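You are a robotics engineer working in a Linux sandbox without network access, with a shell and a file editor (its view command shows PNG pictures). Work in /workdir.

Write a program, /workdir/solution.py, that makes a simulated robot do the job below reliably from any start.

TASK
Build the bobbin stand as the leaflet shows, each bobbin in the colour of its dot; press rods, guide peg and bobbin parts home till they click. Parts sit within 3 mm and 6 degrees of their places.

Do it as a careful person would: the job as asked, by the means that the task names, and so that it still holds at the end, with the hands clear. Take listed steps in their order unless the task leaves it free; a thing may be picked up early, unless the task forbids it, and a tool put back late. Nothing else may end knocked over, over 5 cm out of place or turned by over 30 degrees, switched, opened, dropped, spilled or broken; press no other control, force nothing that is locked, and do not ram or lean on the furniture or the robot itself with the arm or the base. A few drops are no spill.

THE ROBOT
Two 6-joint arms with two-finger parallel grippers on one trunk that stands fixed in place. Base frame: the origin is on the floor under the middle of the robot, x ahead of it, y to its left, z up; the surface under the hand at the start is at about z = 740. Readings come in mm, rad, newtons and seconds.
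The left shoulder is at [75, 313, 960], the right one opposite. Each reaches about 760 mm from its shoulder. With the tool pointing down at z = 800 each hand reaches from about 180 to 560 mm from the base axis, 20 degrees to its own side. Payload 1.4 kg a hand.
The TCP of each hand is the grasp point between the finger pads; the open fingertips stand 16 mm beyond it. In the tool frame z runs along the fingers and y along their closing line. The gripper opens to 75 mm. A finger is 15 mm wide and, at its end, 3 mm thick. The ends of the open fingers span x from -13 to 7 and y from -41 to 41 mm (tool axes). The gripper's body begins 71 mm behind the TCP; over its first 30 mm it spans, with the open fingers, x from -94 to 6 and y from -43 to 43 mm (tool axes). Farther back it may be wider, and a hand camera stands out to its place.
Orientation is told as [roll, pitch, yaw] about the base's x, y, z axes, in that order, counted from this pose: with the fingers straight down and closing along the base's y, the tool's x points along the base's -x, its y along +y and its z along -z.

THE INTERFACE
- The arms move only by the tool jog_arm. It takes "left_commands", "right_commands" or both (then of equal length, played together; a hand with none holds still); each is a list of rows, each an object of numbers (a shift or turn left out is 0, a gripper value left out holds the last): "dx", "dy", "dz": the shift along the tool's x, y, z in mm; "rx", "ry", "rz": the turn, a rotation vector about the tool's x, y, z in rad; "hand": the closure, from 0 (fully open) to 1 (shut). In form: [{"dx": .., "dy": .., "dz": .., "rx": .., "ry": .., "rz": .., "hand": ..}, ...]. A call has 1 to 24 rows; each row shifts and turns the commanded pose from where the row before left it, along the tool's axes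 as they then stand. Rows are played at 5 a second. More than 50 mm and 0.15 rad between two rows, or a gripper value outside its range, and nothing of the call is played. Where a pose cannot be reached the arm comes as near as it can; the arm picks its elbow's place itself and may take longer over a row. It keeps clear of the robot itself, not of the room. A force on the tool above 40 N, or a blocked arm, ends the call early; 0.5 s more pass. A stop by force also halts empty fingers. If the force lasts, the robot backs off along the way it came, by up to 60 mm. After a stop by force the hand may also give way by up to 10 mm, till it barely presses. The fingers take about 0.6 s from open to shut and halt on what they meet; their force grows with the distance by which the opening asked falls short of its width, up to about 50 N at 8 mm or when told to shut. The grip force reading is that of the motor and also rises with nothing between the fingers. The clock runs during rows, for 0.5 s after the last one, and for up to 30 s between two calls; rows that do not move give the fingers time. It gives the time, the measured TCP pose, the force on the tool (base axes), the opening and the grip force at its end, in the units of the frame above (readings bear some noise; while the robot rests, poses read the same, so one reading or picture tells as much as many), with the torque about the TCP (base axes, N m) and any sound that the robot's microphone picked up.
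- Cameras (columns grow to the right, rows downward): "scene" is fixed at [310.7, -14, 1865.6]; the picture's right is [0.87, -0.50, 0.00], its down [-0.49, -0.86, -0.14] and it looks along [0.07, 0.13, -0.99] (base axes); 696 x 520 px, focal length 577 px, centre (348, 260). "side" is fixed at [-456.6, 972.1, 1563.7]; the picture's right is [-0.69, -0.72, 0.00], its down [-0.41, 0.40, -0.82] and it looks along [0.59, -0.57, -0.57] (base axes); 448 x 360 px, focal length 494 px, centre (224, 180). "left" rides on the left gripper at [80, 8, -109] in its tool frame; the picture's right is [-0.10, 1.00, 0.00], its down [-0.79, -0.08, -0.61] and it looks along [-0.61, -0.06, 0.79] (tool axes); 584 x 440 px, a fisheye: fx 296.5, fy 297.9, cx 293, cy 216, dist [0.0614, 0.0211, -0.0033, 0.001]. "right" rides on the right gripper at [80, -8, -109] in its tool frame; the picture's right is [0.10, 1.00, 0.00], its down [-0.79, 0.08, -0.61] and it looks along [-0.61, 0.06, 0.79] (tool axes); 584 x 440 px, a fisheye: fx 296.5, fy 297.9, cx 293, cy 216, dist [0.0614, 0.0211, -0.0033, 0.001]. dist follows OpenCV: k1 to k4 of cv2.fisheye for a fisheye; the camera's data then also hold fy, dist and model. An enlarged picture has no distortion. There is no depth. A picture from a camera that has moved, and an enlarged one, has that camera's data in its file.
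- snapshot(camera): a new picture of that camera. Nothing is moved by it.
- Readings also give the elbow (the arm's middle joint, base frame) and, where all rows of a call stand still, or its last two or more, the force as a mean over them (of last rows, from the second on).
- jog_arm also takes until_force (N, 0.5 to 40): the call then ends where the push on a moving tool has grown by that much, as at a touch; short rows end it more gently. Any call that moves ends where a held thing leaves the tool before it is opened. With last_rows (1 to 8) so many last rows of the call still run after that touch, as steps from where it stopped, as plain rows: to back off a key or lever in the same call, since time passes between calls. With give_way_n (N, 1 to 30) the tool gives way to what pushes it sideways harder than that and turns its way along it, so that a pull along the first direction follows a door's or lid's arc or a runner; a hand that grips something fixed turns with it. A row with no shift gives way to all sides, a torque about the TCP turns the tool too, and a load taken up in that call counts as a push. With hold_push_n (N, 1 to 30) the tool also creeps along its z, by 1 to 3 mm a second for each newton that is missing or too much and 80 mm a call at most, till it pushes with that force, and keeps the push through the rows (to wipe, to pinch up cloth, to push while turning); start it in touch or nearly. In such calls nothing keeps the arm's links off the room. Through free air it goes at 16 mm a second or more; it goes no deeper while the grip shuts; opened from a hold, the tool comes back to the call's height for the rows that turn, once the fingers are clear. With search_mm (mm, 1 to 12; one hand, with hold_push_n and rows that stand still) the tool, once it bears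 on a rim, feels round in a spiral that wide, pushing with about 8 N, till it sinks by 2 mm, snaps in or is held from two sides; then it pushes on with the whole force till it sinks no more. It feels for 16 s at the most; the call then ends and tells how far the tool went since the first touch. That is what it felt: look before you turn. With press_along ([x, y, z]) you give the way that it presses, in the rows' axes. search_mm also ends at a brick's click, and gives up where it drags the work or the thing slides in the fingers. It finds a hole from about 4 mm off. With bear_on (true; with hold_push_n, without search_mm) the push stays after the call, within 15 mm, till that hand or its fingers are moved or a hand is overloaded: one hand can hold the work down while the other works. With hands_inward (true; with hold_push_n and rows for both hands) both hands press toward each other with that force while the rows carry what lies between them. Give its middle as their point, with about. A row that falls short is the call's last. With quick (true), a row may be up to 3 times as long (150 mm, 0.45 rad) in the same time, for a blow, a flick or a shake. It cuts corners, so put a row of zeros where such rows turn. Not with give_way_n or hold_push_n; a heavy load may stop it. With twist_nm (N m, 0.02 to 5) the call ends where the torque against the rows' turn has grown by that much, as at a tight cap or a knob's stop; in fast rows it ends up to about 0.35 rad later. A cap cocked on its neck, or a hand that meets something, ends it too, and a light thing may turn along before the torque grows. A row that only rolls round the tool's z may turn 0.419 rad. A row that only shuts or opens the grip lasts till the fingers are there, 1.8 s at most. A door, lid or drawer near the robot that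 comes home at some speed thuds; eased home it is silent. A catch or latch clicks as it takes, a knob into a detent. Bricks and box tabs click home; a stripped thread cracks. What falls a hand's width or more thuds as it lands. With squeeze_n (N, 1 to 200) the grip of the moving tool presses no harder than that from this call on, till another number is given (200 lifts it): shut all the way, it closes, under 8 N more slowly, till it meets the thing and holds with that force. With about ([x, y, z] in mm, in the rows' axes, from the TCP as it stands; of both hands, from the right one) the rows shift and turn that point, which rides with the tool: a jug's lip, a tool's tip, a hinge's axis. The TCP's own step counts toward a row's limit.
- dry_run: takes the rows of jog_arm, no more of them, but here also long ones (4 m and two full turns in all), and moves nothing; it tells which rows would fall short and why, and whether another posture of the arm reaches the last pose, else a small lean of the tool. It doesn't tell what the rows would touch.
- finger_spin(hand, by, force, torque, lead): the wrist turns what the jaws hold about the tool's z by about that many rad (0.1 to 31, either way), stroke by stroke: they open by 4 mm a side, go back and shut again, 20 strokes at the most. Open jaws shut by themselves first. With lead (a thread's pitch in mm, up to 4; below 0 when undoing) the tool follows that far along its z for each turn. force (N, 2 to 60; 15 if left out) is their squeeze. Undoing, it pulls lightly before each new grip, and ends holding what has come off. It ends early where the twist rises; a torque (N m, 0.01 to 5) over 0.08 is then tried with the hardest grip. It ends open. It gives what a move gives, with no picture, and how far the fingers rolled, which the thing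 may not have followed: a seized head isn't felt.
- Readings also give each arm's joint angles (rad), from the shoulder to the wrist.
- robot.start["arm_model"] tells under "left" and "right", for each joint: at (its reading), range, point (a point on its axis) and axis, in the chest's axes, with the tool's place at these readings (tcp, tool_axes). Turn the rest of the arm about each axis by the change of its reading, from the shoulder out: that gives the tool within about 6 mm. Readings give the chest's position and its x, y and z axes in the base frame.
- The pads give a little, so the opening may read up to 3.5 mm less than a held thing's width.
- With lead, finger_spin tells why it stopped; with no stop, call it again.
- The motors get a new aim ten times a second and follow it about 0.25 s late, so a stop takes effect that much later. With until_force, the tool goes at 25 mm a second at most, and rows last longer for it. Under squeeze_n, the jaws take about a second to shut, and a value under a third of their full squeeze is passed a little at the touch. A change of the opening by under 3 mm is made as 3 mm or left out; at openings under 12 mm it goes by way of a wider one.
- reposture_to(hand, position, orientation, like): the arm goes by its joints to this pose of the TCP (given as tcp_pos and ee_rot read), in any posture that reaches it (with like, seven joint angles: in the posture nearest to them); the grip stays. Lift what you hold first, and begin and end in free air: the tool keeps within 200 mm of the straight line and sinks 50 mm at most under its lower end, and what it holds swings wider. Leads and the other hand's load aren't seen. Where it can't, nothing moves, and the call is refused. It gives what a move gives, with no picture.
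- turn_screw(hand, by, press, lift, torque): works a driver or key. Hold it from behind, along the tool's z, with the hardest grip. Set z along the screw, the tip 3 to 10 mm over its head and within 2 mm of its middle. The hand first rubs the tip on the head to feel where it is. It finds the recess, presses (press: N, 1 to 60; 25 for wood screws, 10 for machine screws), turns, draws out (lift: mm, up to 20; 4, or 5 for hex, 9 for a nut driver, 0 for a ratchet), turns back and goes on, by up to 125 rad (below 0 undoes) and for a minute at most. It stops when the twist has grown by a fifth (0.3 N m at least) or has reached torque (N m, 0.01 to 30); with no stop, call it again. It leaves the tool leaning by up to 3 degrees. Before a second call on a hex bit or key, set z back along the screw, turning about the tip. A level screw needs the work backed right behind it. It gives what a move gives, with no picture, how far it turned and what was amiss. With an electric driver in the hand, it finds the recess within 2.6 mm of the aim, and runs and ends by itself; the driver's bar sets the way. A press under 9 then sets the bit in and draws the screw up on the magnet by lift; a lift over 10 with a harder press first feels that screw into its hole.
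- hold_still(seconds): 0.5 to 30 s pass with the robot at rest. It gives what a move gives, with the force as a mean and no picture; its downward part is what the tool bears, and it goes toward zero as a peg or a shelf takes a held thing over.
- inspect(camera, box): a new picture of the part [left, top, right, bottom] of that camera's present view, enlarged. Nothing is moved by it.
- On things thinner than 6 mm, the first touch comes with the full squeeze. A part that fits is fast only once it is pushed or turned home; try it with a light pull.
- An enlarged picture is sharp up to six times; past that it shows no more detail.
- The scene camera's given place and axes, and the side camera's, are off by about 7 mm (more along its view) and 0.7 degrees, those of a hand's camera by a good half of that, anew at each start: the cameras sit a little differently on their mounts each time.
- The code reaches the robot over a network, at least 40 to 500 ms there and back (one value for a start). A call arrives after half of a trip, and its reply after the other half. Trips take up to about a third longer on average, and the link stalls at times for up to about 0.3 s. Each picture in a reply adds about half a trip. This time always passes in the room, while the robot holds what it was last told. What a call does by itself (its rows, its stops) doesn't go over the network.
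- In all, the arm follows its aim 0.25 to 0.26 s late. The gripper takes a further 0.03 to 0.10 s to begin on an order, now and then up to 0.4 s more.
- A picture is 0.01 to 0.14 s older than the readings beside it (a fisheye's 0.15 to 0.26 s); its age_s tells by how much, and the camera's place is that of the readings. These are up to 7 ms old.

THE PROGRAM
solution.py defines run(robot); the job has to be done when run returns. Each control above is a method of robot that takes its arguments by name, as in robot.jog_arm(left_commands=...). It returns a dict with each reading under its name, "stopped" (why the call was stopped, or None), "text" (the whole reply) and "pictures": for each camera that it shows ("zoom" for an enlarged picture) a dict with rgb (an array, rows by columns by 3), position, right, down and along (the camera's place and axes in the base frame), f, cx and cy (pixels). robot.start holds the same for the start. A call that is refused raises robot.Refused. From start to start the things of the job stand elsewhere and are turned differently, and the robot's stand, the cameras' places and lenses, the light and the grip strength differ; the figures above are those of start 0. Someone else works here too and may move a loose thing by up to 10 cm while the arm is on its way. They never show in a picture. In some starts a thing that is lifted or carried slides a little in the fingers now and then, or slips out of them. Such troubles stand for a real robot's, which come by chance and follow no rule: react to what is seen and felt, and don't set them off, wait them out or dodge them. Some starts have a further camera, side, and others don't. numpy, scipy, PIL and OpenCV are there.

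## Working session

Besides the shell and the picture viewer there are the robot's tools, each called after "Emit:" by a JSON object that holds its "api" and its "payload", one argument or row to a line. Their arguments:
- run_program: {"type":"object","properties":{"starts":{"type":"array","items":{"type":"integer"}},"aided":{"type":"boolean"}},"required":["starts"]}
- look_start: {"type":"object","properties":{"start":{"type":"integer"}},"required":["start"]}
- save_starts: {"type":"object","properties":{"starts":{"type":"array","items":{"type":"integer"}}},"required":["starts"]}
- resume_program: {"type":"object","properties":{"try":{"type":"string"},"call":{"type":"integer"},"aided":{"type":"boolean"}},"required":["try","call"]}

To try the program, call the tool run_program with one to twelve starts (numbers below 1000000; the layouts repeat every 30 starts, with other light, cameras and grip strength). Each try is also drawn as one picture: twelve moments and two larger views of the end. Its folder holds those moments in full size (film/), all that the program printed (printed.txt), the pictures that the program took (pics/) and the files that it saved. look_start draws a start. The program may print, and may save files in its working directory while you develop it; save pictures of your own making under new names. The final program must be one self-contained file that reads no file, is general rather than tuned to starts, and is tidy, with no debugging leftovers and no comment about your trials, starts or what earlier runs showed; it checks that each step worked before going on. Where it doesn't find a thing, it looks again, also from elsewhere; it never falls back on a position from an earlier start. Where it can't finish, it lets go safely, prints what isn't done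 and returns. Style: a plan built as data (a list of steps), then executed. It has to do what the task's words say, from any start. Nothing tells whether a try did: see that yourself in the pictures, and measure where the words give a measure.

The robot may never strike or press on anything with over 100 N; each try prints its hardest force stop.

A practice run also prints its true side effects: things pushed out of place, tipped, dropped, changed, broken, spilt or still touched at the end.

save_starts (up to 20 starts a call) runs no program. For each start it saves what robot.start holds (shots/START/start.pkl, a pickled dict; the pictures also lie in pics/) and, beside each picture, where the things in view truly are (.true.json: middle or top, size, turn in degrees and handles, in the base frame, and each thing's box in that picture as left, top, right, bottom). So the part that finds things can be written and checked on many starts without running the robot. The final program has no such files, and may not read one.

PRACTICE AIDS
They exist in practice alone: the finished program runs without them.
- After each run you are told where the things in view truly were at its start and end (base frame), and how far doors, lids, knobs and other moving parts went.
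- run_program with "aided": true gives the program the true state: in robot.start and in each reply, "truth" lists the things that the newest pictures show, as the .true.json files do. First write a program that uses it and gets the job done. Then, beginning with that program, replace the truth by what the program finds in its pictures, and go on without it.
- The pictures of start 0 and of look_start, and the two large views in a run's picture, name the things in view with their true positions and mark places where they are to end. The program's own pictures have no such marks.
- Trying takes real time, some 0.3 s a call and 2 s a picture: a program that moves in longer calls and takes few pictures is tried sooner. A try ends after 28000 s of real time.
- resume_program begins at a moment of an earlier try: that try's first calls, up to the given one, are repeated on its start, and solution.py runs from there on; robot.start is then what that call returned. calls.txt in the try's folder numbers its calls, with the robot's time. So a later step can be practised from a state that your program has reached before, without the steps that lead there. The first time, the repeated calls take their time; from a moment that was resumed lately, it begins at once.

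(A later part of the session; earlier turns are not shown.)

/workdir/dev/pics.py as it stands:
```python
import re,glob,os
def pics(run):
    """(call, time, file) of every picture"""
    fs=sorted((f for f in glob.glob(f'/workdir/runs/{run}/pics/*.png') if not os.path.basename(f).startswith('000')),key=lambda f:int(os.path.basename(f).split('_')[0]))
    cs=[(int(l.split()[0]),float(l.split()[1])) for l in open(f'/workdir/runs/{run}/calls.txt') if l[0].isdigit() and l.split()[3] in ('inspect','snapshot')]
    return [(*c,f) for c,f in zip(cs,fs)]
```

```bash
cd /workdir && cat src/i_bench.py
```

```text
# ----------------------------------------------------------------- the bench

Tray = namedtuple("Tray", "shape template middle wall kinds")
TRAYS = {"left": Tray(DISC_TRAY, RIM_TEMPLATE, (415, 405), 290, (WHORL_KIND, END_KIND)),
         "right": Tray(CORE_TRAY, RACK_TEMPLATE, (390, -290), 245, (PEG_KIND, ROD_KIND, CORE_KIND, RAIL_KIND))}
PLANK_FEATURES = np.array([*ROD_HOLES, *DOTS, PEG_HOLE, *(PLANK.corners[PLANK.corners[:, 2] == 0])])
ON_TABLE, AT_ANY_HEIGHT = (spread((6, 6, up), (0.02, 0.02, 3)) for up in (0.1, 18))
ABOVE_ALL = 905.0


class Part(Body):
    """A part to be fitted. While it is lost, its pose is the last one known, if any; near is where it is sought first.

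    The pose of a core may be the wrong way up until it has been oriented.
    """

    def __init__(self, kind, colour, at=None):
        super().__init__(kind.shape, at, pivot=kind.middle)
        self.kind, self.colour, self.views = kind, colour, []
        self.lost, self.oriented, self.seated = at is None, False, False
        self.near = next(tray.middle for tray in TRAYS.values() if kind in tray.kinds)

    def __str__(self):
        return f"{self.colour or ''} {self.kind.name}".strip()

    @property
    def middle(self):
        return apply(self.pose, self.kind.middle)

    @property
    def whereabouts(self):
        return self.near if self.pose is None else self.middle[:2]

    @property
    def overturned(self):
        return bool(self.kind.righting) and self.pose[2, 2] < 0.65

    @property
    def spot(self):
        return Spot(self.pose, self.kind.lift)


def around(points, reach):
    points = np.atleast_2d(points)[:, :2]
    return np.array([points.min(0) - reach, points.max(0) + reach])


def still(bodies):
    """Copies of bodies that only hide things."""
    return [Body(b.shape, b.pose) for b in bodies]


class Bench:
    """What is known of the table, and the moves and looks that keep it known.

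    flops are poses of a tool that did not work.
    """

    def __init__(self, rig, parts):
        self.rig, self.arms, self.parts, self.scene = rig, rig.arms, parts, rig.lens("scene")
        self.plank, self.fixtures, self.flops = None, {"stand": Body(STAND, np.eye(4))}, []
        left, right = (arm.tool[1, 3] for arm in self.arms)
        self.walls = {"right": min(-425, right - 70), "left": max(600, left + 70)}

    def standing(self, *without):
        """All things on the table but the given ones and those in a hand."""
        without = [None, *without, *(arm.held for arm in self.arms)]
        return [b for b in (self.plank, *self.fixtures.values(), *self.parts)
                if b not in without and b.pose is not None]

    def built(self):
        return [part for part in self.parts if part.seated]

    def loose(self):
        return [part for part in self.parts if not part.seated and all(part is not arm.held for arm in self.arms)]

    def clutter(self, *without, beside=None, passes=()):
        """All but the given things, beside an arm that stays where it is or passes some poses."""
        points = np.vstack([apply(b.pose, b.shape.skin) for b in self.standing(*without)])
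        floor = TRAY if TRAYS.keys() <= self.fixtures.keys() else ABOVE_ALL
        other = np.vstack([beside.points(T) for T in (beside.tool, *passes)]) if beside else []
        return Clutter(points, sorted(self.walls.values()), floor, other, self.rig.berth)

    def support(self, spots):
        """The height of the surface at a spot, or at each of many."""
        tops = [(self.plank, (135, 60), PLANK_TOP)] + [(self.fixtures.get(name), (130, 170), TRAY) for name in TRAYS]
        inside = [((np.abs((spots - b.pose[:2, 3]) @ b.pose[:2, :2]) < size).all(-1), z) for b, size, z in tops if b]
        return np.select(*zip(*inside), TABLE)

    def room_to_press(self, arm, T, point, force):
        """The room (mm) that is left to the robot's body by the pose to aim at for pressing down with a force."""
        q = arm.model.strained(arm.model.rough(T), point, -force * UP)
        body = apply(self.fixtures["stand"].pose, STAND.skin)
        return min(room_around(body, arm.model.tool(q), arm.model.links(q)[1], 30, None, 10, -30) + 4, 300 * leeway(q))

    def rests(self, part, clear_of=None, lies=None):
        """Free spots on which a part could be set down and that are handy for both arms."""
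        points = self.clutter(part).points
        spots = patch(150, 400, 16, 41, (450, 50))
        spots = spots[spots[:, 1] > self.walls["right"] + 120]
        room = cdist(spots, points[points[:, 2] < 950, :2]).min(1)
        reach = np.max([norm(spots - column(side)[:2], axis=1) for side in SIDES.values()], 0)
        effort = reach - 3 * np.minimum(room, 80)
        effort[room < 30] = np.inf
        if clear_of:
            effort[norm(spots - clear_of.middle[:2], axis=1) < 170] = np.inf
        for _ in range(12):
            if np.isinf(effort).all():
                return
            x, y = spots[effort.argmin()]
            effort[norm(spots - (x, y), axis=1) < 70] = np.inf
            for lie in lies or (righting(part.kind, part.pose) if part.overturned else LIES[part.kind]):
                for yaw in degrees(0, 360, 40)[:len(lie.yaws)]:
                    at = flat(x, y, self.support((x, y)), yaw) @ lie.pose
                    if part.shape.gap(apply(inv(at), points), 12) >= 12:
                        yield Spot(at, part.kind.lift)

    def planner(self, part, absent=(), holder=None):
        """A planner for all holds of a part, or for the one that a holder has on it."""
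        grasps = part.kind.righting if part.overturned else part.kind.grasps
        holds = list(itertools.product(self.arms, grasps))
        if holder:
            holds = [(holder, Grasp(holder.load.pose, holder.width + 1, 0))]
        return Planner(self, self.clutter(part, *absent), part.kind, holds)

    def blockers(self, part):
        """A small set of loose parts without which a part could be taken."""
        near = [p for p in self.loose() if p is not part and not p.lost and norm(p.middle - part.middle) < 220]
        near.sort(key=lambda p: -norm(p.middle[:2] - part.middle[:2]))

        def ease(absent):
            planner = self.planner(part, absent)
            return planner.ease(planner.stances(part.spot))

        enough = ease(near) - 2.5
        for other in list(near):
            if ease([p for p in near if p is not other]) > enough:
                near.remove(other)
        return near[::-1] if np.isfinite(enough) else []

    # Moving about

    def way_to(self, arm, T, margin, berth=np.inf, pinch=1):
        clutter = self.clutter(beside=arm.other)
        clutter.berth = min(clutter.berth, berth)
        return clutter.route(arm.model, arm.q, arm.posture(T), arm.width, arm.load, margin, pinch)

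    def make_room(self, arm, *tools):
        """Parks the other arm if it is near one of the tool's poses."""
        points, enough = arm.other.points(arm.other.tool), self.rig.berth + 10
        for T in tools:
            links = arm.model.links(np.nan_to_num(arm.model.rough(T)))[1]
            if room_around(points, T, links, arm.width, arm.load, enough) < enough - 1:
                return self.park(arm.other, *tools)

    def travel(self, arm, T, make_way=True):
        """Takes the tool through free air to the pose T."""
        if make_way:
            self.make_room(arm, T)
        for clearances in ((20,), (12,), (6, 20), (5, 10), (5, 10, 6)):
            path = self.way_to(arm, T, *clearances)
            if path:
                return arm.follow(path)
            if make_way:
                self.park(arm.other, T)
        raise Trouble(f"there is no free way for the {arm.name} arm")

    def set_fingers(self, arm, width):
        """Gives an empty hand an opening, after parking it if the fingers would get near something where it is."""
        clutter = self.clutter()
        slacks = [clutter.slack(arm.model, arm.tool, w, enough=5, least=-50) for w in np.linspace(arm.width, width, 6)]
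        if min(slacks) < slacks[0] - 0.5:
            self.park(arm)
        arm.open(width)

    def park(self, arm, *passes):
        """Takes an arm to its own side, clear of the other and of the poses that this will pass."""
        clutter = self.clutter(beside=arm.other, passes=passes)
        for T in parking(arm):
            if clutter.slack(arm.model, T, arm.width, arm.load, 20) >= 19.9:
                if norm(arm.tool[:3, 3] - T[:3, 3]) > 25:
                    self.travel(arm, T, make_way=False)
                return
        raise Trouble(f"the {arm.name} arm cannot get out of the way")

    def overlook(self, arm, spots):
        """Pictures of spots on the table, each from as steeply above as the arm can get."""
        views = []
        for x, y in spots:
            target, clutter = np.array([x, y, TRAY]), self.clutter(beside=arm.other)
            clutter.floor = ABOVE_ALL
            tools = viewpoints(arm, target, (260, 400), (40, 90), 2000)
            sight = target - (tools @ arm.model.mount)[:, :3, 3]
            effort = np.abs(arm.model.rough(tools) - arm.q).max(1)
            for T in tools[np.argsort(norm(sight[:, :2], axis=1) + 0.5 * norm(sight, axis=1) + 40 * effort)]:
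                if clutter.slack(arm.model, T, arm.width, enough=20) >= 20:
                    self.travel(arm, T)
                    views.append(arm.look())
                    break
        return views

    def watch(self, arm, points, passes):
        """Puts the hand where it sees the points beside the other hand, which goes through the poses passes."""
        holder, middle = arm.other, points.mean(0)
        tools = np.r_[[arm.tool], viewpoints(arm, middle, (170, 420), (10, 55), 12000)]
        sight = middle - (tools @ arm.model.mount)[:, :3, 3]
        crosswise = np.abs(unit(sight[:, :2]) @ unit(holder.tool[:2, 1]))
        hopes = 2 * crosswise - norm(sight, axis=1) / 300 - np.abs(unit(sight)[:, 2])
        hopes[0] += 0.4
        clutter = self.clutter(beside=holder, passes=passes)
        covers = [Body(gripper_shape(round(holder.width)), passes[0]), *self.standing()]
        features, good = apply(self.plank.pose, PLANK_FEATURES), []
        for i in np.argsort(-np.nan_to_num(hopes, nan=-9)):
            if len(good) >= 60 or len(good) >= 4 and sorted(good)[-4][0] > hopes[i]:
                break
            if clutter.slack(arm.model, tools[i], arm.width, enough=20) >= (20 if i else 12):
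                hidden = 1 - in_sight(arm, tools[i], points, covers).mean()
                good.append((hopes[i] - 3 * hidden - 0.1 * max(8 - in_sight(arm, tools[i], features).sum(), 0), i))
        for hope, i in sorted(good, reverse=True)[:6]:
            trace("watch", hope, i, tools[i][:3, 3])  #dev
            path = i and self.way_to(arm, tools[i], 14)
            if path:
                arm.follow(path)
            if path or i == 0:
                return

    # The plank, and the arms' errors

    def align_plank(self, view, near, latitude=ON_TABLE, covers=()):
        """The plank with its edges laid on those in a view, starting from the pose near."""
        plank = Body(PLANK, near, latitude)
        built = [Body(p.shape, near @ inv(self.plank.pose) @ p.pose) for p in self.built()]
        align([view], [plank, *built, *covers], reaches=(14, 5, 3, 2), search=True)
        trace("plank", plank.match, plank.seen)  #dev
        return plank

    def spot_plank(self, view, region, latitude=ON_TABLE):
        """The plank as a view shows it somewhere in the region, or None."""
        hits = Survey([view]).search(PLANK_TEMPLATE, degrees(0, 360, 4), region)
        found = [(score, self.align_plank(view, flat(x, y, PLANK_TOP, yaw), latitude))
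                 for score, x, y, yaw in hits if score >= hits[0][0] - 0.15]
        score, plank = max(found, key=lambda hit: hit[0] + hit[1].match)
        trace("  spotted", score, plank.match, plank.seen)  #dev
        return plank if plank.seen > 60 and plank.match > np.interp(score, (0.5, 0.6, 0.8), (0.72, 0.6, 0.5)) else None

    def overviews(self):
        """Pictures from above: as things stand, then with one arm after the other out of the way."""
        for arm in (None, *sorted(self.arms, key=lambda arm: abs(arm.tool[1, 3]))):
            if arm:
                self.park(arm)
            yield self.rig.look("scene", self.scene)

    def find_plank(self):
        """Finds the plank and tells whether it has moved. Its size at first sight sets the camera's height right."""
        for view in self.overviews():
            covers = sum((a.bulk() for a in self.arms), [])
            plank = self.plank and self.align_plank(view, self.plank.pose, covers=covers)
            if plank and plank.match > 0.65 and plank.seen > 90:
                break
        else:
            plank = self.spot_plank(view, [(180, -280), (700, 380)], ON_TABLE if self.plank else AT_ANY_HEIGHT)
        if not plank:
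            raise Trouble("the plank is not to be seen")
        if not self.plank:
            level = shift(0, 0, PLANK_TOP - plank.pose[2, 3])
            self.scene.camera, plank.pose = level @ self.scene.camera, level @ plank.pose
            self.plank = Body(PLANK, plank.pose)
        move = plank.pose @ inv(self.plank.pose)
        features = apply(self.plank.pose, PLANK_FEATURES)
        trace("  plank moved by", norm(apply(move, features) - features, axis=1).max())  #dev
        if norm(apply(move, features) - features, axis=1).max() < 4:
            return False
        for body in (self.plank, *self.built()):
            body.pose = move @ body.pose
        return True

    def find_leaflet(self):
        """Finds the leaflet behind the plank, so that the arms can keep off it."""
        region = [(self.plank.pose[0, 3] + 140, -250), (900, 400)]
        for view in self.overviews():
            score, x, y, yaw = Survey([view]).search(LEAFLET_TEMPLATE, degrees(-24, 25, 3), region, 1)[0]
            if score > 0.45:
                break
        if score < 0.15:
            raise Trouble("the leaflet is not to be seen")
        self.fixtures["leaflet"] = Body(LEAFLET, flat(x - 5, y, TABLE, yaw))

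    def fit_mount(self, arm):
        """Finds how the camera sits on the hand from the fingers' edges in its picture; tells how well."""
        view = arm.look()
        fingers, view.riders = Body(finger_outline(arm.width), arm.tool, spread(3, 0.5)), []
        align([view], [fingers], reaches=(20, 6, 3, 2), search=True)
        trace("mount", arm.name, fingers.match, deg(untwist(inv(arm.tool) @ fingers.pose)))  #dev
        return fingers.match, inv(fingers.pose) @ view.camera

    def calibrate(self, arm, count=8):
        """Learns the arm's errors by looking at the plank from unlike postures."""
        self.park(arm.other)
        self.find_plank()
        arm.model.looks, mounts = [], []
        features = apply(self.plank.pose, PLANK_FEATURES)
        tools = viewpoints(arm, self.plank.pose[:3, 3], (240, 400), (25, 88))
        postures = arm.model.rough(tools) * (1.5, 1.5, 1.5, 1, 1, 0.7)
        novelty = 99 - np.abs(tools[:, 2, 3] - 1000) / 100
        clutter = self.clutter(beside=arm.other)
        while len(arm.model.looks) < count:
            i = novelty.argmax()
            if novelty[i] <= 0 or len(mounts) > len(arm.model.looks) + 4:
                raise Trouble(f"the {arm.name} hand cannot make out the plank")
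            novelty[i] = 0
            if in_sight(arm, tools[i], features).sum() < 9 or clutter.slack(arm.model, tools[i], 75, enough=25) < 25:
                continue
            novelty = np.minimum(novelty, norm(postures - postures[i], axis=1))
            self.travel(arm, tools[i])
            mounts.append(self.fit_mount(arm))
            arm.model.mount = max(mounts, key=lambda m: m[0])[1]
            view = arm.look()
            seen = self.spot_plank(view, around(self.plank.pose[:3, 3], 70), spread(8, 3))
            if seen:
                arm.model.learn(arm.q, arm.way, view.camera, seen)
                misfit = arm.model.solve(self.plank.pose)
                trace("calibrate", arm.name, deg(untwist(inv(self.plank.pose) @ seen.pose)), misfit)  #dev
                arm.update()
        if self.find_plank():
            raise Trouble("the plank has moved")
        self.fixtures["stand"].pose = shift(*np.mean([a.model.values[:2] for a in self.arms if a.model.looks], 0), 0)

    # The trays and the loose parts

    def survey(self, arm, spots=(), sought=(), guesses=()):
        """Finds the tray on an arm's side with its parts, and looks for the sought parts at further spots too."""
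        tray, yaws = TRAYS[arm.name], degrees(0, 360, 2)
        covers = [b for b in (self.fixtures["stand"], self.fixtures["leaflet"], self.plank)]
        self.park(arm.other)
        self.set_fingers(arm, 75)
        if arm.name in self.fixtures:
            views, (x, y) = self.overlook(arm, spots), self.fixtures[arm.name].pose[:2, 3]
        else:
            views = self.overlook(arm, patch(0, 80, 1, 2, tray.middle))
            _, x, y, _ = Survey(views, covers).search(tray.template, yaws, around(tray.middle, 170), 1)[0]
        views += self.overlook(arm, np.add([(-100, 100), (-100, -100), (80, -100), (80, 100)], (x, y)))
        score, x, y, yaw = Survey(views, covers).search(tray.template, yaws, around(tray.middle, 220), 1)[0]
        found = Body(tray.shape, flat(x, y, TABLE, yaw), spread((4, 4, 0.5), (0.1, 0.1, 1.5)))
        fit(views, found, covers)
        trace("tray", score, found.match, x, y, np.degrees(yaw))  #dev
        if score < 0.4 or found.match < 0.5:
            raise Trouble(f"the {arm.name} tray is not to be seen")
        if arm.name not in self.fixtures:
            self.walls[arm.name] = arm.side * max(arm.side * y + tray.wall, 420)
        self.fixtures[arm.name] = Body(tray.shape, found.pose)
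        region = around([(x - 130, y - 130), (x + 130, y + 130), *spots], 170)
        if tray.shape is CORE_TRAY:
            guesses = [*guesses, *(Part(ROD_KIND, None, found.pose @ shift(*hole)) for hole in RACK_HOLES)]
        parts = [p for p in self.loose() if p in sought or p.kind in tray.kinds
                 and (p.lost or ((p.middle[:2] > region[0]) & (p.middle[:2] < region[1])).all())]
        unsure = [part for part in parts if part in sought or part.kind is PEG_KIND]
        self.recognise(views, region, parts, guesses, unsure)
        for part in unsure:
            if not part.lost:
                self.examine(arm, part)

    def recognise(self, views, region, parts, guesses, unsure):
        """Gives each of the parts the best place in the region at which its colours and edges show.

        The unsure parts may lie in any of their variant ways.
        """
        covers = still([*self.fixtures.values(), *self.built()])
        fringe = [Body(FRINGE, self.fixtures["leaflet"].pose @ shift(0, y, 0)) for y in range(-180, 181, 60)]
        survey = Survey(views, covers + fringe, lambda spots: np.maximum(self.support(spots) - TRAY, 0))
        scored = [(1.0, guess) for guess in guesses]
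        for kind, colour in dict.fromkeys((p.kind, p.colour) for p in parts):
            odd = any((p.kind, p.colour) == (kind, colour) for p in unsure)
            for lie in LIES[kind] + ODD_LIES[kind] * odd:
                for score, x, y, yaw in survey.search(lie.template, lie.yaws, region, 3, colour):
                    at = flat(x, y, self.support((x, y)), yaw) @ lie.pose
                    scored += [(score, Part(kind, colour, at @ v))
                               for v in VARIANTS[kind][:None if odd else 1] if score > 0.5]
        for _, guess in scored:
            turn = {PEG_KIND: 10, ROD_KIND: 2}.get(guess.kind, 5)
            guess.spread = guess.kind.probe(guess.pose, (4, 4, 3), turn).spread
            fit(views, guess, covers)
        for part in parts:
            part.lost = True
        for score, guess in sorted(scored, key=lambda s: -s[0] - s[1].match):
            part = next((p for p in parts if p.lost and str(p) == str(guess)), None)
            taken = any(norm(p.middle - guess.middle) < 22 for p in self.parts if not p.lost)
            if not taken: trace("  guess", str(guess), score, guess.match, guess.middle, "taken" if taken else "" if part else "spare")  #dev
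            if part and not taken and guess.match > 0.45:
                part.pose, part.lost, part.oriented, part.views = guess.pose, False, False, []
        show("survey", views, [*(Body(p.shape, p.pose, 1) for p in parts if not p.lost), *covers])  #dev

    def nearest_first(self, part):
        return sorted(self.arms, key=lambda arm: norm(part.whereabouts - column(arm.side)[:2]))

    def hunt(self, part, guesses):
        """Looks for a lost part near where it last was, then all over the table."""
        arms = self.nearest_first(part)
        rounds = [(arms[0], ring(70, part.whereabouts, 3))]
        rounds += [(arm, patch(150, 230, 3, 3, (400, 220 * arm.side))) for arm in arms]
        for arm, spots in rounds:
            self.survey(arm, spots, [part], copy.deepcopy(guesses))
            if not part.lost:
                return

    def examine(self, arm, part):
        """Tells from close looks at its sides in which of its variant ways a part lies."""
        box = part.middle + 1.25 * (apply(part.pose, part.shape.corners) - part.middle)
        covers = still(self.standing(part))
        looks = [(arm.look(), arm.look(box))
                 for _ in itertools.islice(self.side_views(arm, part), 2 + (part.kind is RAIL_KIND))]
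        probes = [part.kind.probe(part.pose @ v, (4, 4, 3), 8) for v in VARIANTS[part.kind]]
        for probe, (views, reach) in itertools.product(probes, zip(zip(*looks), (12, 20))):
            views = [copy.copy(view) for view in views]
            align(views, [probe, *covers], [([view], spread(0.8, 0.2)) for view in views[1:]],
                  (reach, 6, 3), search=True)
        best = max(probes, key=lambda probe: evidence(probe, 0.5) if part.kind is RAIL_KIND else probe.match)
        trace("examine", str(part), np.array([p.match for p in probes]), deg(untwist(inv(part.pose) @ best.pose)), best.pose[:3, 2])  #dev
        if looks: show("examine", [look[1] for look in looks], [best])  #dev
        part.pose, part.lost = best.pose, bool(looks) and best.match < 0.4

    def side_views(self, arm, part):
        """Takes the hand to one view of a part's side after another."""
        self.park(arm.other)
        tools, clutter = viewpoints(arm, part.middle, (190, 330), (20, 90)), self.clutter(beside=arm.other)
        sight, axis = part.middle - (tools @ arm.model.mount)[:, :3, 3], part.pose[:3, :3] @ part.kind.axis
        effort = np.abs(arm.model.rough(tools) - arm.q).max(1)
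        costs = 3 * (unit(sight) @ axis) ** 2 + norm(sight, axis=1) / 200 - 0.5 * np.abs(unit(sight)[:, 2])
        costs += 0.2 * effort
        while np.isfinite(costs).any():
            i = costs.argmin()
            costs[i] = np.inf
            side = part.middle - 12 * unit(sight[i]) + np.outer(np.linspace(-24, 24, 7), axis)
            if (clutter.slack(arm.model, tools[i], arm.width, enough=20) < 20
                    or not in_sight(arm, tools[i], side, self.standing(part)).all()):
                continue
            path = self.way_to(arm, tools[i], 14)
            costs += 2 * np.exp(-(norm(unit(sight) - unit(sight[i]), axis=1) / 0.5) ** 2)
            if path:
                arm.follow(path)
                yield

    def orient(self, core):
        """Tells a core's top from its foot, looking from several sides if need be."""
        arm, evidence, turns = self.nearest_first(core)[0], np.zeros(2), (np.eye(4), core.kind.flip)
        for _ in itertools.islice(self.side_views(arm, core), 5):
            self.relocate(arm, core)
            likeness = np.array([yarn_likeness(core.views[-1], core.pose @ turn) for turn in turns])
            trace("orient", str(core), likeness)  #dev
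            evidence += np.maximum(likeness - 3, 0) ** 2
            core.oriented = np.ptp(evidence) > 9
            if core.oriented:
                break
        core.pose = core.pose @ turns[evidence.argmax()]

    def relocate(self, arm, part):
        """Finds a part again from nearby, and tells how well; it is lost if it is not where it was."""
        middle, part.lost = part.middle, True
        self.look_round(arm, part)
        match = self.sharpen(arm, part, 3, 5)
        if norm(part.middle - middle) > 12:
            raise Trouble(f"the {part} is not where it was")
        part.lost = False
        return match

    def sharpen(self, arm, part, mm, turn):
        """Corrects the pose of a part from an enlarged picture; tells how well it matches."""
        view = arm.look(apply(part.pose, part.shape.corners))
        probe = part.kind.probe(part.pose, mm, turn)
        bodies, older = [probe, *still(self.standing(part))], part.views[-2:]
        align([view], bodies, reaches=(24, 8, 3), search=True)
        match = probe.match
        align([view, *older], bodies, [([v], spread(0.8, 0.2)) for v in older], reaches=(8, 3, 2))
        trace("sharpen", str(part), match, probe.match, probe.seen, deg(untwist(inv(part.pose) @ probe.pose)))  #dev
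        show("sharpen", [view], bodies)  #dev
        if match < 0.4:
            raise Trouble(f"the {part} is not where it was")
        part.pose = probe.pose
        part.views.append(view)
        return match

    def look_round(self, arm, part):
        """Finds a part again from nearby, and makes sure that the loose parts around it have stayed in place."""
        view = arm.look()
        probe = part.kind.probe(part.pose, (6, 6, 2.5), 6)
        align([view], [probe, *still(self.standing(part))], reaches=(24, 8, 3), search=True)
        trace("round", probe.match, probe.seen, probe.pose[:3, 3] - part.pose[:3, 3])  #dev
        part.pose = probe.pose
        for other in self.loose():
            if other is not part and not other.lost and norm(other.middle - part.middle) < 180:
                probe = other.kind.probe(other.pose, 3, 2)
                align([view], [probe, *still(self.standing(other))], reaches=(12, 4, 2), search=True)
                trace("  neighbour", str(other), probe.match, probe.seen)  #dev
                if probe.seen > 40 and probe.match < 0.3:
                    other.lost = True
                    raise Trouble(f"the {other} is not where it was")

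    def measure(self, part, at, focus):
        """Aligns both hands' cameras with the stand, and a part that is near the pose at with both."""
        groups = {arm: [arm.look(), arm.look(focus)] for arm in self.arms}
        stand = [Body(b.shape, b.pose, FIXED) for b in (self.plank, *self.built())]
        probe = Body(part.shape, at, None, part.kind.middle)
        for arm, group in groups.items():
            told, latitude = group[0].camera, spread(2.5, 0.5) if arm.fix is UNFIXED else spread(1, 0.25)
            align(group[:1], [*stand, probe], [(group, latitude)],
                  reaches=(14 if arm.fix is UNFIXED else 6, 4), search=True)
            change = untwist(inv(told) @ group[0].camera)
            if change @ np.linalg.solve(latitude, change) > 20:
                trace("  implausible", arm.name, deg(change))  #dev
                group[0].camera = group[1].camera = told
            if arm.held:
                probe.pose = at = group[0].camera @ inv(told) @ at
        probe.spread, views = spread(1.5, 2), sum(groups.values(), [])
        align(views, [*stand, probe], [(group, spread(0.7, 0.15)) for group in groups.values()],
              reaches=(16, 6, 3, 2), search=True)
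        if any(arm.held for arm in self.arms):
            probe = slid(views, part.kind, probe, probe.pose if probe.match > 0.45 else at, still(stand))
        trace("measure", probe.match, probe.seen, stand[0].match, stand[0].seen, *(deg(untwist(inv(a.tool) @ g[0].camera @ inv(a.model.mount))).round(1) for a, g in groups.items()))  #dev
        show("measure", views, [*stand, probe])  #dev
        found = sum(b.match * b.seen for b in stand) > 0.35 * sum(b.seen for b in stand)
        for arm, group in groups.items():
            fix = group[0].camera @ inv(arm.tool @ arm.model.mount) @ arm.fix
            arm.update(fix if found and probe.match > 0.45 else UNFIXED)
        if not found:
            raise Trouble("the stand is not where it was")
        return probe
```

```bash
cd /workdir && grep -n "===\|TROUBLE\|CHECKPOINT" runs/048_start159/trace.txt | tail -60 | cut -c1-160; cat dev/hv.py; cat dev/t87.py; cat dev/x18.py
```

```text
303:CHECKPOINT 225 cpu 50
333:CHECKPOINT 256 cpu 52
336:=== rod right -0.54 35 35 seat 415.9
354:CHECKPOINT 272 cpu 58
383:CHECKPOINT 304 cpu 62
386:=== purple whorl left -1.48 53 55 seat 491.9
407:CHECKPOINT 320 cpu 65
445:CHECKPOINT 362 cpu 71
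448:=== teal whorl left -1.26 55 55 seat 557.2
468:CHECKPOINT 379 cpu 73
502:CHECKPOINT 417 cpu 78
505:=== orange whorl left -0.81 -26 -25 seat 623.7
521:CHECKPOINT 431 cpu 81
557:CHECKPOINT 472 cpu 89
566:TROUBLE the rail is not where it was
605:=== purple core right -0.73 -29 62 seat 747.5
625:CHECKPOINT 516 cpu 100
668:CHECKPOINT 559 cpu 105
678:=== teal core right -3.11 -1 0 rest 830.9
692:CHECKPOINT 576 cpu 111
694:CHECKPOINT 582 cpu 113
697:=== teal core left -0.76 -28 62 seat 868.3
715:CHECKPOINT 597 cpu 115
761:CHECKPOINT 647 cpu 119
770:=== orange core right -1.14 -30 62 seat 979.9
785:CHECKPOINT 666 cpu 123
820:CHECKPOINT 703 cpu 132
823:=== purple end left -1.13 35 35 seat 1050.5
838:CHECKPOINT 716 cpu 133
892:CHECKPOINT 779 cpu 140
897:=== teal end left -0.13 23 25 seat 1181.8
911:CHECKPOINT 794 cpu 141
957:CHECKPOINT 844 cpu 149
962:=== orange end left -0.15 15 15 seat 1279.7
976:CHECKPOINT 859 cpu 151
1022:CHECKPOINT 909 cpu 159
1027:TROUBLE there is no way to take the rail
1192:=== rail right -2.69 30 30 seat 1433.3
1206:TROUBLE something is in the way of the right hand
1356:=== rail right -3.43 15 15 seat 1517.0
1370:TROUBLE something is in the way of the right hand
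1534:=== rail right -3.83 30 30 seat 1589.5
1550:TROUBLE something is in the way of the right hand
1713:=== rail right -4.17 30 30 seat 1664.6
1727:TROUBLE something is in the way of the right hand
1868:=== rail right -4.54 30 30 seat 1751.7
1882:TROUBLE something is in the way of the right hand
2027:TROUBLE there is no way to take the rail
2205:=== rail right -4.46 0 0 rest 1901.3
2219:TROUBLE something is in the way of the right hand
2384:=== rail right -6.16 45 45 seat 1977.9
2395:TROUBLE something is in the way of the right hand
2541:TROUBLE there is no way to take the rail
2700:=== rail right -5.51 30 30 seat 2129.9
2715:TROUBLE something is in the way of the right hand
2874:TROUBLE there is no way to take the rail
3039:=== rail right -3.81 0 0 rest 2268.2
3053:TROUBLE something is in the way of the right hand
3189:=== rail right -5.35 0 0 rest 2358.3
3204:TROUBLE something is in the way of the right hand
exec(open('dev/rp.py').read())
import glob
def hunts(folder,after=0):
    """runs of >=6 plain snapshots of one hand camera"""
    runs=[];cur=[]
    for c,t,f in pics(folder):
        cam=f.split('_')[-1][:-4]
        if cur and cam!=cur[-1][1]: runs.append(cur);cur=[]
        cur.append((c,cam,f))
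    runs.append(cur)
    return [r for r in runs if len(r)>=6 and r[0][1] in('left','right') and r[0][0]>after]
def cps(folder): return sorted(int(f[-8:-4]) for f in glob.glob(f'runs/{folder}/c[0-9]*.pkl'))
def cp(folder,text,nth=0):
    L=open(f'runs/{folder}/trace.txt').read().split('\n'); i=[i for i,l in enumerate(L) if text in l][nth]
    return int([l for l in L[:i] if l.startswith('CHECKPOINT')][-1].split()[1])
def replay(folder,run,n=7):
    call=max(c for c in cps(folder) if c<=run[0][0]); job=unpickle(folder,call); b=job.bench
    for a in b.arms: a.held=a.load=None; a.width=75
    name=run[0][1]; other=next(a for a in b.arms if a.name!=name); other.tool=parking(other)[0]
    return job,b,name,[view_of(job,folder,f,name,75) for c,_,f in run[:n]]
exec(open('dev/hv.py').read())
job=unpickle('045_start136',1207); b=job.bench; b.hunt=lambda *a: None
part=next(p for p in b.loose()); part.lost=False; part.pose=flat(306,8,740,np.radians(161))@ROLLS[2]
st,part,m=job.choose(); T=m.place.tool
print(m.arm.name,m.score,'lean',np.degrees(np.arcsin(T[2,1])),'open',m.place.opening,'lowest',apply(m.target.pose,RAIL.corners)[:,2].min(),'up',m.target.pose[:3,2],m.target.pose[:3,3])
print('finger low',[apply(T,fingers(FINGER.corners,w))[:,2].min() for w in (22,m.place.opening)],'palm',apply(T,PALM.corners)[:,2].min())
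print(T.round(2)); print((T@m.grasp.pose).round(2))
def run(robot):
    folder,call=('045_start136',1207) if robot.start['time']>1900 else ('045_start122',1038)
    job=restore(robot,folder,call); rig=job.bench.rig; rig.note(robot.start)
    for a in rig.arms: a.rebase(np.zeros(6))
    n=len(job.todo); adv=job.advance; t0=rig.time
    def advance():
        if len(job.todo)<n or rig.time>t0+520: raise SystemExit
        adv()
    job.advance=advance
    globals()['checkpoint']=lambda j: None
    try: job.work()
    except SystemExit: pass
```

```bash
cd /workdir && cat src/e_room.py; grep -n "RAIL\b\|CORE_TRAY\|RACK\|FINGER\b" src/b_shapes.py src/d_model.py; sed -n 95,191p src/b_shapes.py
```

```text
# ---------------------------------------------------------------- collisions

LINK_RADIUS = 42.0
BALL = LINK_RADIUS * unit([v for v in itertools.product((-1, 0, 1), repeat=3) if any(v)])
Load = namedtuple("Load", "shape pose")


def fingers(points, width):
    """Points of one finger, on both fingers at an opening."""
    return np.vstack([(points + (0, width / 2, 0)) * (1, sign, 1) for sign in (1, -1)])


def room_around(points, T, links, width, load, enough, least=0.0):
    """The room (mm) between points and an arm with its load beyond the safety margins, from least to enough."""
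    local = apply(inv(T), points[norm(points - apply(T, (-10, 0, -90)), axis=1) < 150 + enough])
    room = PALM.gap(local, enough + 4) - 4
    local[:, 1] = np.abs(local[:, 1]) - width / 2
    room = FINGER.gap(local, room + 1) - 1
    reach = LINK_RADIUS + 8 + enough
    near = points[((points > links.min(0) - reach) & (points < links.max(0) + reach)).all(1)]
    if room >= least and len(near):
        room = min(room, cdist(near, links).min() - LINK_RADIUS - 8)
    if room >= least and load:
        room = load.shape.gap(apply(inv(T @ load.pose), points), room)
    return room


class Clutter:
    """All that an arm must not touch: points on things, the floor, the walls, and by a wide berth the other arm."""

    def __init__(self, points, walls, floor, other, berth):
        self.points, self.walls, self.floor, self.other, self.berth = points, walls, floor, other, berth

    def slack(self, model, T, width, load=None, enough=8.0, least=0.0, graze=0.0):
        """The room (mm) left around the arm, told between least and enough.

        The fingertips are taken to be graze mm farther from the floor than they are.
        """
        q = model.rough(T)
        if leeway(q) < -0.1:
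            return -100.0
        upper, links = model.links(q)
        tips, palm = apply(T, fingers(FINGER.corners, width)), apply(T, PALM.corners)
        sideways = np.r_[tips[:, 1], palm[:, 1], links[:, 1] - LINK_RADIUS, links[:, 1] + LINK_RADIUS]
        slack = min(enough, tips[:, 2].min() + graze - self.floor, palm[:, 2].min() - self.floor - 4,
                    sideways.min() - self.walls[0], self.walls[1] - sideways.max(),
                    PALM.gap(apply(inv(T), upper), 99) - LINK_RADIUS - 5)
        if load:
            slack = min(slack, apply(T @ load.pose, load.shape.corners)[:, 2].min() - self.floor)
        for points, berth in ((self.other, self.berth), (self.points, 0)):
            if slack >= least and len(points):
                slack = room_around(points, T, links, width, load, slack + berth, least + berth) - berth
        return slack

    def route(self, model, start, goal, width, load, margin, pinch):
        """Postures from start to goal that keep margin mm of slack, or None.

        Near an end, the way may be pinch mm tighter than the end itself.
        Branches grow from both ends, mostly upwards and backwards, until two of them can be joined.
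        """
        ends = [model.tool(q) for q in (start, goal)]
        spare = [self.slack(model, T, width, load, margin, -50) for T in ends]

        def clear(a, b):
            path = between(model.side, a, b, 12, 0.06)
            for i in sorted(range(len(path)), key=lambda i: i % 5):
                T = model.tool(path[i])
                need = min(margin, *(s - pinch + 0.1 * norm(T[:3, 3] - end[:3, 3]) for s, end in zip(spare, ends)))
                if self.slack(model, T, width, load, margin, need) < need - 1e-6:
                    return False
            return True

        def shortened(path):
            if len(path) == 2:
                return path
            skip = next((i for i in range(len(path) - 1, 1, -1) if clear(path[0], path[i])), 1)
            return [path[0], *shortened(path[skip:])] if skip < len(path) - 1 else [path[0], path[-1]]

        if clear(start, goal):
            return [start, goal]
        rng, trees = np.random.default_rng(0), ([[start]], [[goal]])
        for turn in range(int(2400 / margin)):
            own, far = trees[turn % 2], trees[1 - turn % 2]
            branch = own[rng.integers(len(own)) * (rng.random() < 0.7)]
            T, size = model.tool(branch[-1]), rng.uniform(0.1, 1)
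            away = rng.uniform(0, 200) * UP - rng.uniform(0, 100) * T[:3, 2] + rng.normal(0, min(10 + turn, 70), 3)
            q = model.rough(shift(*size * away) @ T) + size * rng.normal(0, min(turn / 200, 0.25), 6)
            if leeway(q) > 0.05 and clear(branch[-1], q):
                own.append([*branch, q])
                for other in [far[0], *sorted(far[1:], key=lambda other: norm(other[-1] - q))[:1]]:
                    if clear(q, other[-1]):
                        return shortened([*own[-1], *other[::-1]][::-1 if turn % 2 else 1])
        return None


def between(side, a, b, mm, turn):
    """Postures after a up to b, evenly spaced, in steps of the tool under mm and turn."""
    tools = [forward(side, q) for q in np.linspace(a, b, 7)]
    steps = np.array([untwist(inv(A) @ B) for A, B in zip(tools, tools[1:])])
    count = int(6 * max(norm(steps[:, :3], axis=1).max() / mm, norm(steps[:, 3:], axis=1).max() / turn)) + 1
    return np.linspace(a, b, count + 1)[1:]
src/b_shapes.py:171:FINGER, PALM = finger_pieces(Shape()), palm_shape()
src/b_shapes.py:174:CORE_TRAY = tray_shape().box((-92, 106, 6), (92, 134, 30))
src/b_shapes.py:175:RACK_HOLES = [np.array([x, 120.0, 6]) for x in (-80, -30, 20, 80)]
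src/b_shapes.py:180:RAIL = rail_shape()
def circle(centre, radius, n):
    a = np.arange(n) * 2 * np.pi / n
    out = np.c_[np.cos(a), np.sin(a), 0 * a]
    return centre + radius * out, np.cross(UP, out)


ROD_HOLES = [np.array([x, 16.0, 0]) for x in (-88, 0, 88)]
DOTS = [np.array([x, -40.0, 0.5]) for x in (-88, 0, 88)]
PEG_HOLE = np.array([44.0, -40.0, 0])


def plank_shape():
    shape = Shape().box((-135, -60, -30), (135, 60, 0), edges=False).frame(135, 60, 0)
    shape.lines += [(np.array([x, y, -26.0]), np.array([x, y, -1.0])) for x in (-135, 135) for y in (-60, 60)]
    shape.circles((5.1, 0), at=PEG_HOLE[:2])
    for hole, dot in zip(ROD_HOLES, DOTS):
        shape.circles((4.6, 0), at=hole[:2]).circles((9, dot[2]), at=dot[:2])
    return shape


def disc(shape):
    return shape.turned((29, 10), (30, 11), (30, 17), (29, 18)).circles((30, 11), (30, 17), (29, 18))


def tray_shape():
    shape = Shape()
    for s in (1, -1):
        shape.box(*np.sort([(s * 125, -170, 0), (s * 130, 170, 12)], 0), edges=False)
        shape.box(*np.sort([(-130, s * 165, 0), (130, s * 170, 12)], 0), edges=False)
    return shape.frame(130, 170, 12).frame(125, 165, 12)


def rail_shape():
    """The edges of its ends and holes count threefold, since they alone tell where it is and which way up."""
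    shape = Shape().box((-105, -11, 0), (105, 11, 20))
    shape.lines += 2 * [(a, b) for a, b in shape.lines if a[0] == b[0]]
    for hole in 3 * ROD_HOLES:
        shape.circles((4.8, 0), at=(hole[0], 0))
    return shape


def finger_pieces(shape, sign=1, half=0.0):
    """Adds one finger, its outline given as x, z and the y of its inner and outer faces."""
    tip, neck = [(7, 16, 0, 3), (-4, 16, 0, 3)], [(7, -10, 0.5, 7.3), (-29, -10, 1, 7.3)]
    waist = [(7, -36, 1, 18), (-56, -36, 2, 14)]
    heel = [(7, -50, 1.5, 24), (-94, -52, 2, 22), (7, -64, 2, 24), (-94, -64, 2, 24)]
    for outline in (tip + neck, neck + waist, waist + heel):
        shape.hull([(x, sign * (half + y), z) for x, z, *faces in outline for y in faces])
    return shape


def hand_body():
    return Shape().box((-94, -48, -98), (8, 48, -64), edges=False).box((-88, -31, -195), (-13, 31, -98), edges=False)


def palm_shape():
    """The gripper's body and motor, and the camera on its stalk."""
    cube = np.array(list(itertools.product((-13, 13), (-21, 21), (-13, 13))))
    return hand_body().box((-14, -12, -125), (75, 12, -113)).hull(cube @ rot(EY * 0.657) + (86, 0, -122))


@functools.lru_cache(None)
def gripper_shape(width):
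    """What a gripper at an opening hides from a camera."""
    return finger_pieces(finger_pieces(hand_body(), 1, width / 2), -1, width / 2)


def finger_outline(width):
    """The edges of the fingers that stand against the background in their own camera's picture."""
    shape = Shape()
    lines = [((-6, -0.15, 14), (-37.9, 1.56, -20)), ((7, 3.3, 14), (7, 7.04, -7)), ((7, 8.38, -13), (7, 21.84, -45)),
             ((6.3, 0.3, 16), (6.3, 2.3, 16)), ((5, 0.23, 16), (-3, 0.23, 16))]
    shape.lines = [(np.array(line) + (0, width / 2, 0)) * (1, sign, 1) for line in lines for sign in (1, -1)]
    return shape


FINGER, PALM = finger_pieces(Shape()), palm_shape()
PLANK = plank_shape()
DISC_TRAY = tray_shape()
CORE_TRAY = tray_shape().box((-92, 106, 6), (92, 134, 30))
RACK_HOLES = [np.array([x, 120.0, 6]) for x in (-80, -30, 20, 80)]
STAND = Shape().box((20, -435, 800), (165, 435, 897)).box((-90, -45, 897), (10, 45, 1300))
STAND.box((15, 255, 897), (110, 345, 1000)).box((15, -345, 897), (110, -255, 1000))
LEAFLET = Shape().hull([(x, y, z) for x, z in ((0, 0), (150, 260), (200, 0)) for y in (-210, 210)])
FRINGE = Shape().hull([(x, y, z) for x, z in ((-12, 0), (33, 78), (60, 0)) for y in (-40, 40)])
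RAIL = rail_shape()
ROD = Shape().turned((3, 0), (4, 1), (4, 147), (3, 148)).circles((3, 0), (3, 148))
PEG = (Shape().turned((3.2, 0), (4.4, 1.4), (4.4, 12.9)).turned((8.9, 12.9), (8.9, 27), (5.4, 38.9))
       .turned((5.4, 38.9), (8.9, 51.4), (8.9, 56.5), (7.3, 59.3), (4, 60.7), (1, 61))
       .circles((3.2, 0), (4.4, 1.4), (8.9, 12.9)))
WHORL = (disc(Shape()).turned((20, 0), (20, 4), (17, 10)).turned((7.8, 18), (7.8, 26.8), (6.6, 28))
         .circles((20, 0), (7.8, 18), (7.8, 26.8), (5, 28)))
END = (disc(Shape()).turned((6.6, 0), (7.8, 1.2), (7.8, 10)).turned((12.2, 18), (12.2, 29), (11.2, 30))
       .circles((6.6, 0), (12.2, 18), (12.2, 29), (5.4, 30)))
CORE = (Shape().turned((11.5, 0), (12, 0.5), (12, 69.5), (11.5, 70))
        .turned((15.9, 8), (16.55, 8.7), (16.55, 61.3), (15.9, 62))
        .circles((12, 0.5), (8.6, 0), (15.9, 8), (15.9, 62), (12, 69.5), (8.6, 70)))
```

```bash
cd /workdir && sed -n 1020,1032p runs/048_start159/trace.txt | cut -c1-200; sed -n 1186,1208p runs/048_start159/trace.txt | cut -c1-200; sed -n 1352,1371p runs/048_start159/trace.txt | cut -c1-200;  ls runs/048_start159 | grep -v "^c[0-9]" | grep -v "^s[0-9]" | head -20; cat dev/rp.py
```

```text
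  bear 8 0.0 [-0.76 -1.79 -0.41] [-0.67  1.02  5.06] True
  bear 2.0 0.0 [-0.2  -0.99 -0.22] [-0.75  0.65 -0.49] True
CHECKPOINT 909 cpu 159
plank 1.0 75
  followed [ 4.  4. -7.  6. 10.  5.]
plank 0.99 163
  plank moved by 0.53
TROUBLE there is no way to take the rail
plank 0.99 163
  plank moved by 0.52
  followed [ 0. -2. 11. -8. -9. -3.]
  followed [ 0. -2.  1.  2.  2. -0.]
  followed [-2.  5. -4.  3. -8. -1.]
   pic 113
  followed [-1.  1. -5. -2. -1.  0.]
  followed [-1. -2.  1.  3. -3. -1.]
  followed [ 1. -1.  2. -6. -4.  3.]
examine rail [0.87 0.53 0.51 0.68 0.68 0.4  0.4  0.54 0.8  0.45 0.39 0.58 0.63 0.4  0.37 0.53 0.67 0.42 0.4  0.51] [ 1.81 -1.08  0.27  0.04 -0.01  0.12] [-0.   -0.01  1.  ]
   pic 114
=== rail right -2.69 30 30 seat 1433.3
  followed [ 0.  2. -5.  6.  7. -6.]
round 1.0 89 [-1.15 -0.33 -0.49]
sharpen rail 1.0 1.0 108 [ 1.02  0.09 -0.07 -0.01  0.18  0.06]
   pic 115
settle [ 1.75 -0.84  0.31  0.15 -0.02  0.36] 1.97
sharpen rail 0.99 0.99 192 [ 0.06  0.3   0.11 -0.01  0.    0.02]
   pic 116
settle [ 2.74 -0.88 14.57  0.36  0.08  1.43] 14.85
settle [ 3.   -1.12 14.77  0.44 -0.13  0.94] 15.12
settle [ 3.37 -1.61 14.64  0.5  -0.16  0.67] 15.11
settle [ 4.58 -2.86 13.75  0.94 -0.19 -0.05] 14.77
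settle [ 5.91 -4.22 13.    1.09 -0.2  -0.51] 14.89
settle [ 6.27 -4.63 12.59  1.21 -0.2  -0.61] 14.81
TROUBLE something is in the way of the right hand
plank 0.99 163
  plank moved by 0.54
  followed [ 0. -3.  3.  1. -4.  1.]
  followed [-1.  0.  0.  1. -3. -3.]
examine rail [0.91 0.53 0.47 0.69 0.71 0.4  0.39 0.55 0.91 0.39 0.35 0.55 0.62 0.4  0.37 0.51 0.54 0.38 0.35 0.46] [-0.31 -1.4  -0.28 -0.13 -0.01  0.1 ] [-0. -0.  1.]
   pic 118
=== rail right -3.43 15 15 seat 1517.0
  followed [ 3. -3.  2. -2.  3. -0.]
round 0.97 116 [ 0.17 -0.6   0.04]
sharpen rail 1.0 1.0 241 [-0.21 -0.01  0.25 -0.01  0.06  0.03]
   pic 119
settle [-0.78  0.15  1.28 -0.39  0.03 -0.03] 1.5
sharpen rail 1.0 1.0 475 [ 0.62 -0.85 -0.46 -0.    0.05  0.01]
   pic 120
settle [-0.25  0.61 13.53 -0.55 -0.15 -0.83] 13.55
settle [-0.86  0.65 13.73 -0.3  -1.43 -0.42] 13.77
settle [-0.6   0.76 14.   -0.39 -1.41 -0.24] 14.04
settle [-0.13  0.8  13.86 -0.3  -1.28 -0.13] 13.89
settle [ 0.18  0.86 13.93 -0.49 -1.16  0.1 ] 13.96
settle [ 0.07  0.89 13.92 -0.55 -1.18  0.32] 13.95
TROUBLE something is in the way of the right hand
plank 0.99 163
calls.txt
film
film.png
pics
printed.txt
solution.py
trace.txt
v001_survey.jpg
v002_survey.jpg
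v003_examine.jpg
v004_sharpen.jpg
v005_sharpen.jpg
v006_feel.jpg
v007_sharpen.jpg
v008_sharpen.jpg
v009_feel.jpg
v010_feel.jpg
v011_measure.jpg
v012_measure.jpg
v013_sharpen.jpg
# replay helpers: views of recorded pictures with the camera poses that the program believed
exec(open('dev/lib.py').read()); exec(open('dev/trace.py').read()); exec(open('dev/xt.py').read().split('run_=run')[0]); exec(open('dev/pics.py').read())
import json,sys
from PIL import Image
LINE=[]
def trace(*a): LINE.append(a)
SHOWN=[]
def show(tag,views,bodies): SHOWN.append((tag,views,[copy.copy(b) for b in bodies]))
def load(f):
    pic=json.load(open(f[:-4]+'.json')); pic['rgb']=np.array(Image.open(f).convert('RGB')); return pic
def told_mount(name):
    s=1 if name=='left' else -1
    pic=json.load(open(f'start0/pics/000_{name}.json'))
    T=pose(Rotation.from_euler("xyz",{'left':[0.012,0,-0.002],'right':[0.002,0,0.002]}[name]).as_matrix()@FINGERS_DOWN,{'left':[235.8,489.6,968.7],'right':[264.2,-69.0,969.2]}[name])
    return inv(T)@pose(orthogonal(np.array([pic[k] for k in ("right","down","along")]).T),pic['position'])
def calls(folder): return {int(l.split()[0]):l for l in open(f'runs/{folder}/calls.txt') if l[0].isdigit()}
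def start_mount(folder,name):
    pic=json.load(open(f'runs/{folder}/pics/000_{name}.json')); return pic
def view_of(job,folder,f,name,width=None):
    b=job.bench; a=next(a for a in b.arms if a.name==name); pic=load(f)
    cam=pose(orthogonal(np.array([pic[k] for k in ("right","down","along")]).T),pic['position'])
    a.q=joints(a.side,cam@inv(told_mount(name))); a.fix=UNFIXED; a.rebase(np.zeros(6))
    if width is not None: a.width=width
    return View(pic,a.tool@a.model.mount,[x.body() for x in b.arms],a.lens.mat)
def ims(items,out='/tmp/s.png',cols=3):
    sys.path.insert(0,'dev'); from sheet import sheet
    sheet([draw(v,b) for v,b in items],out,cols)
```

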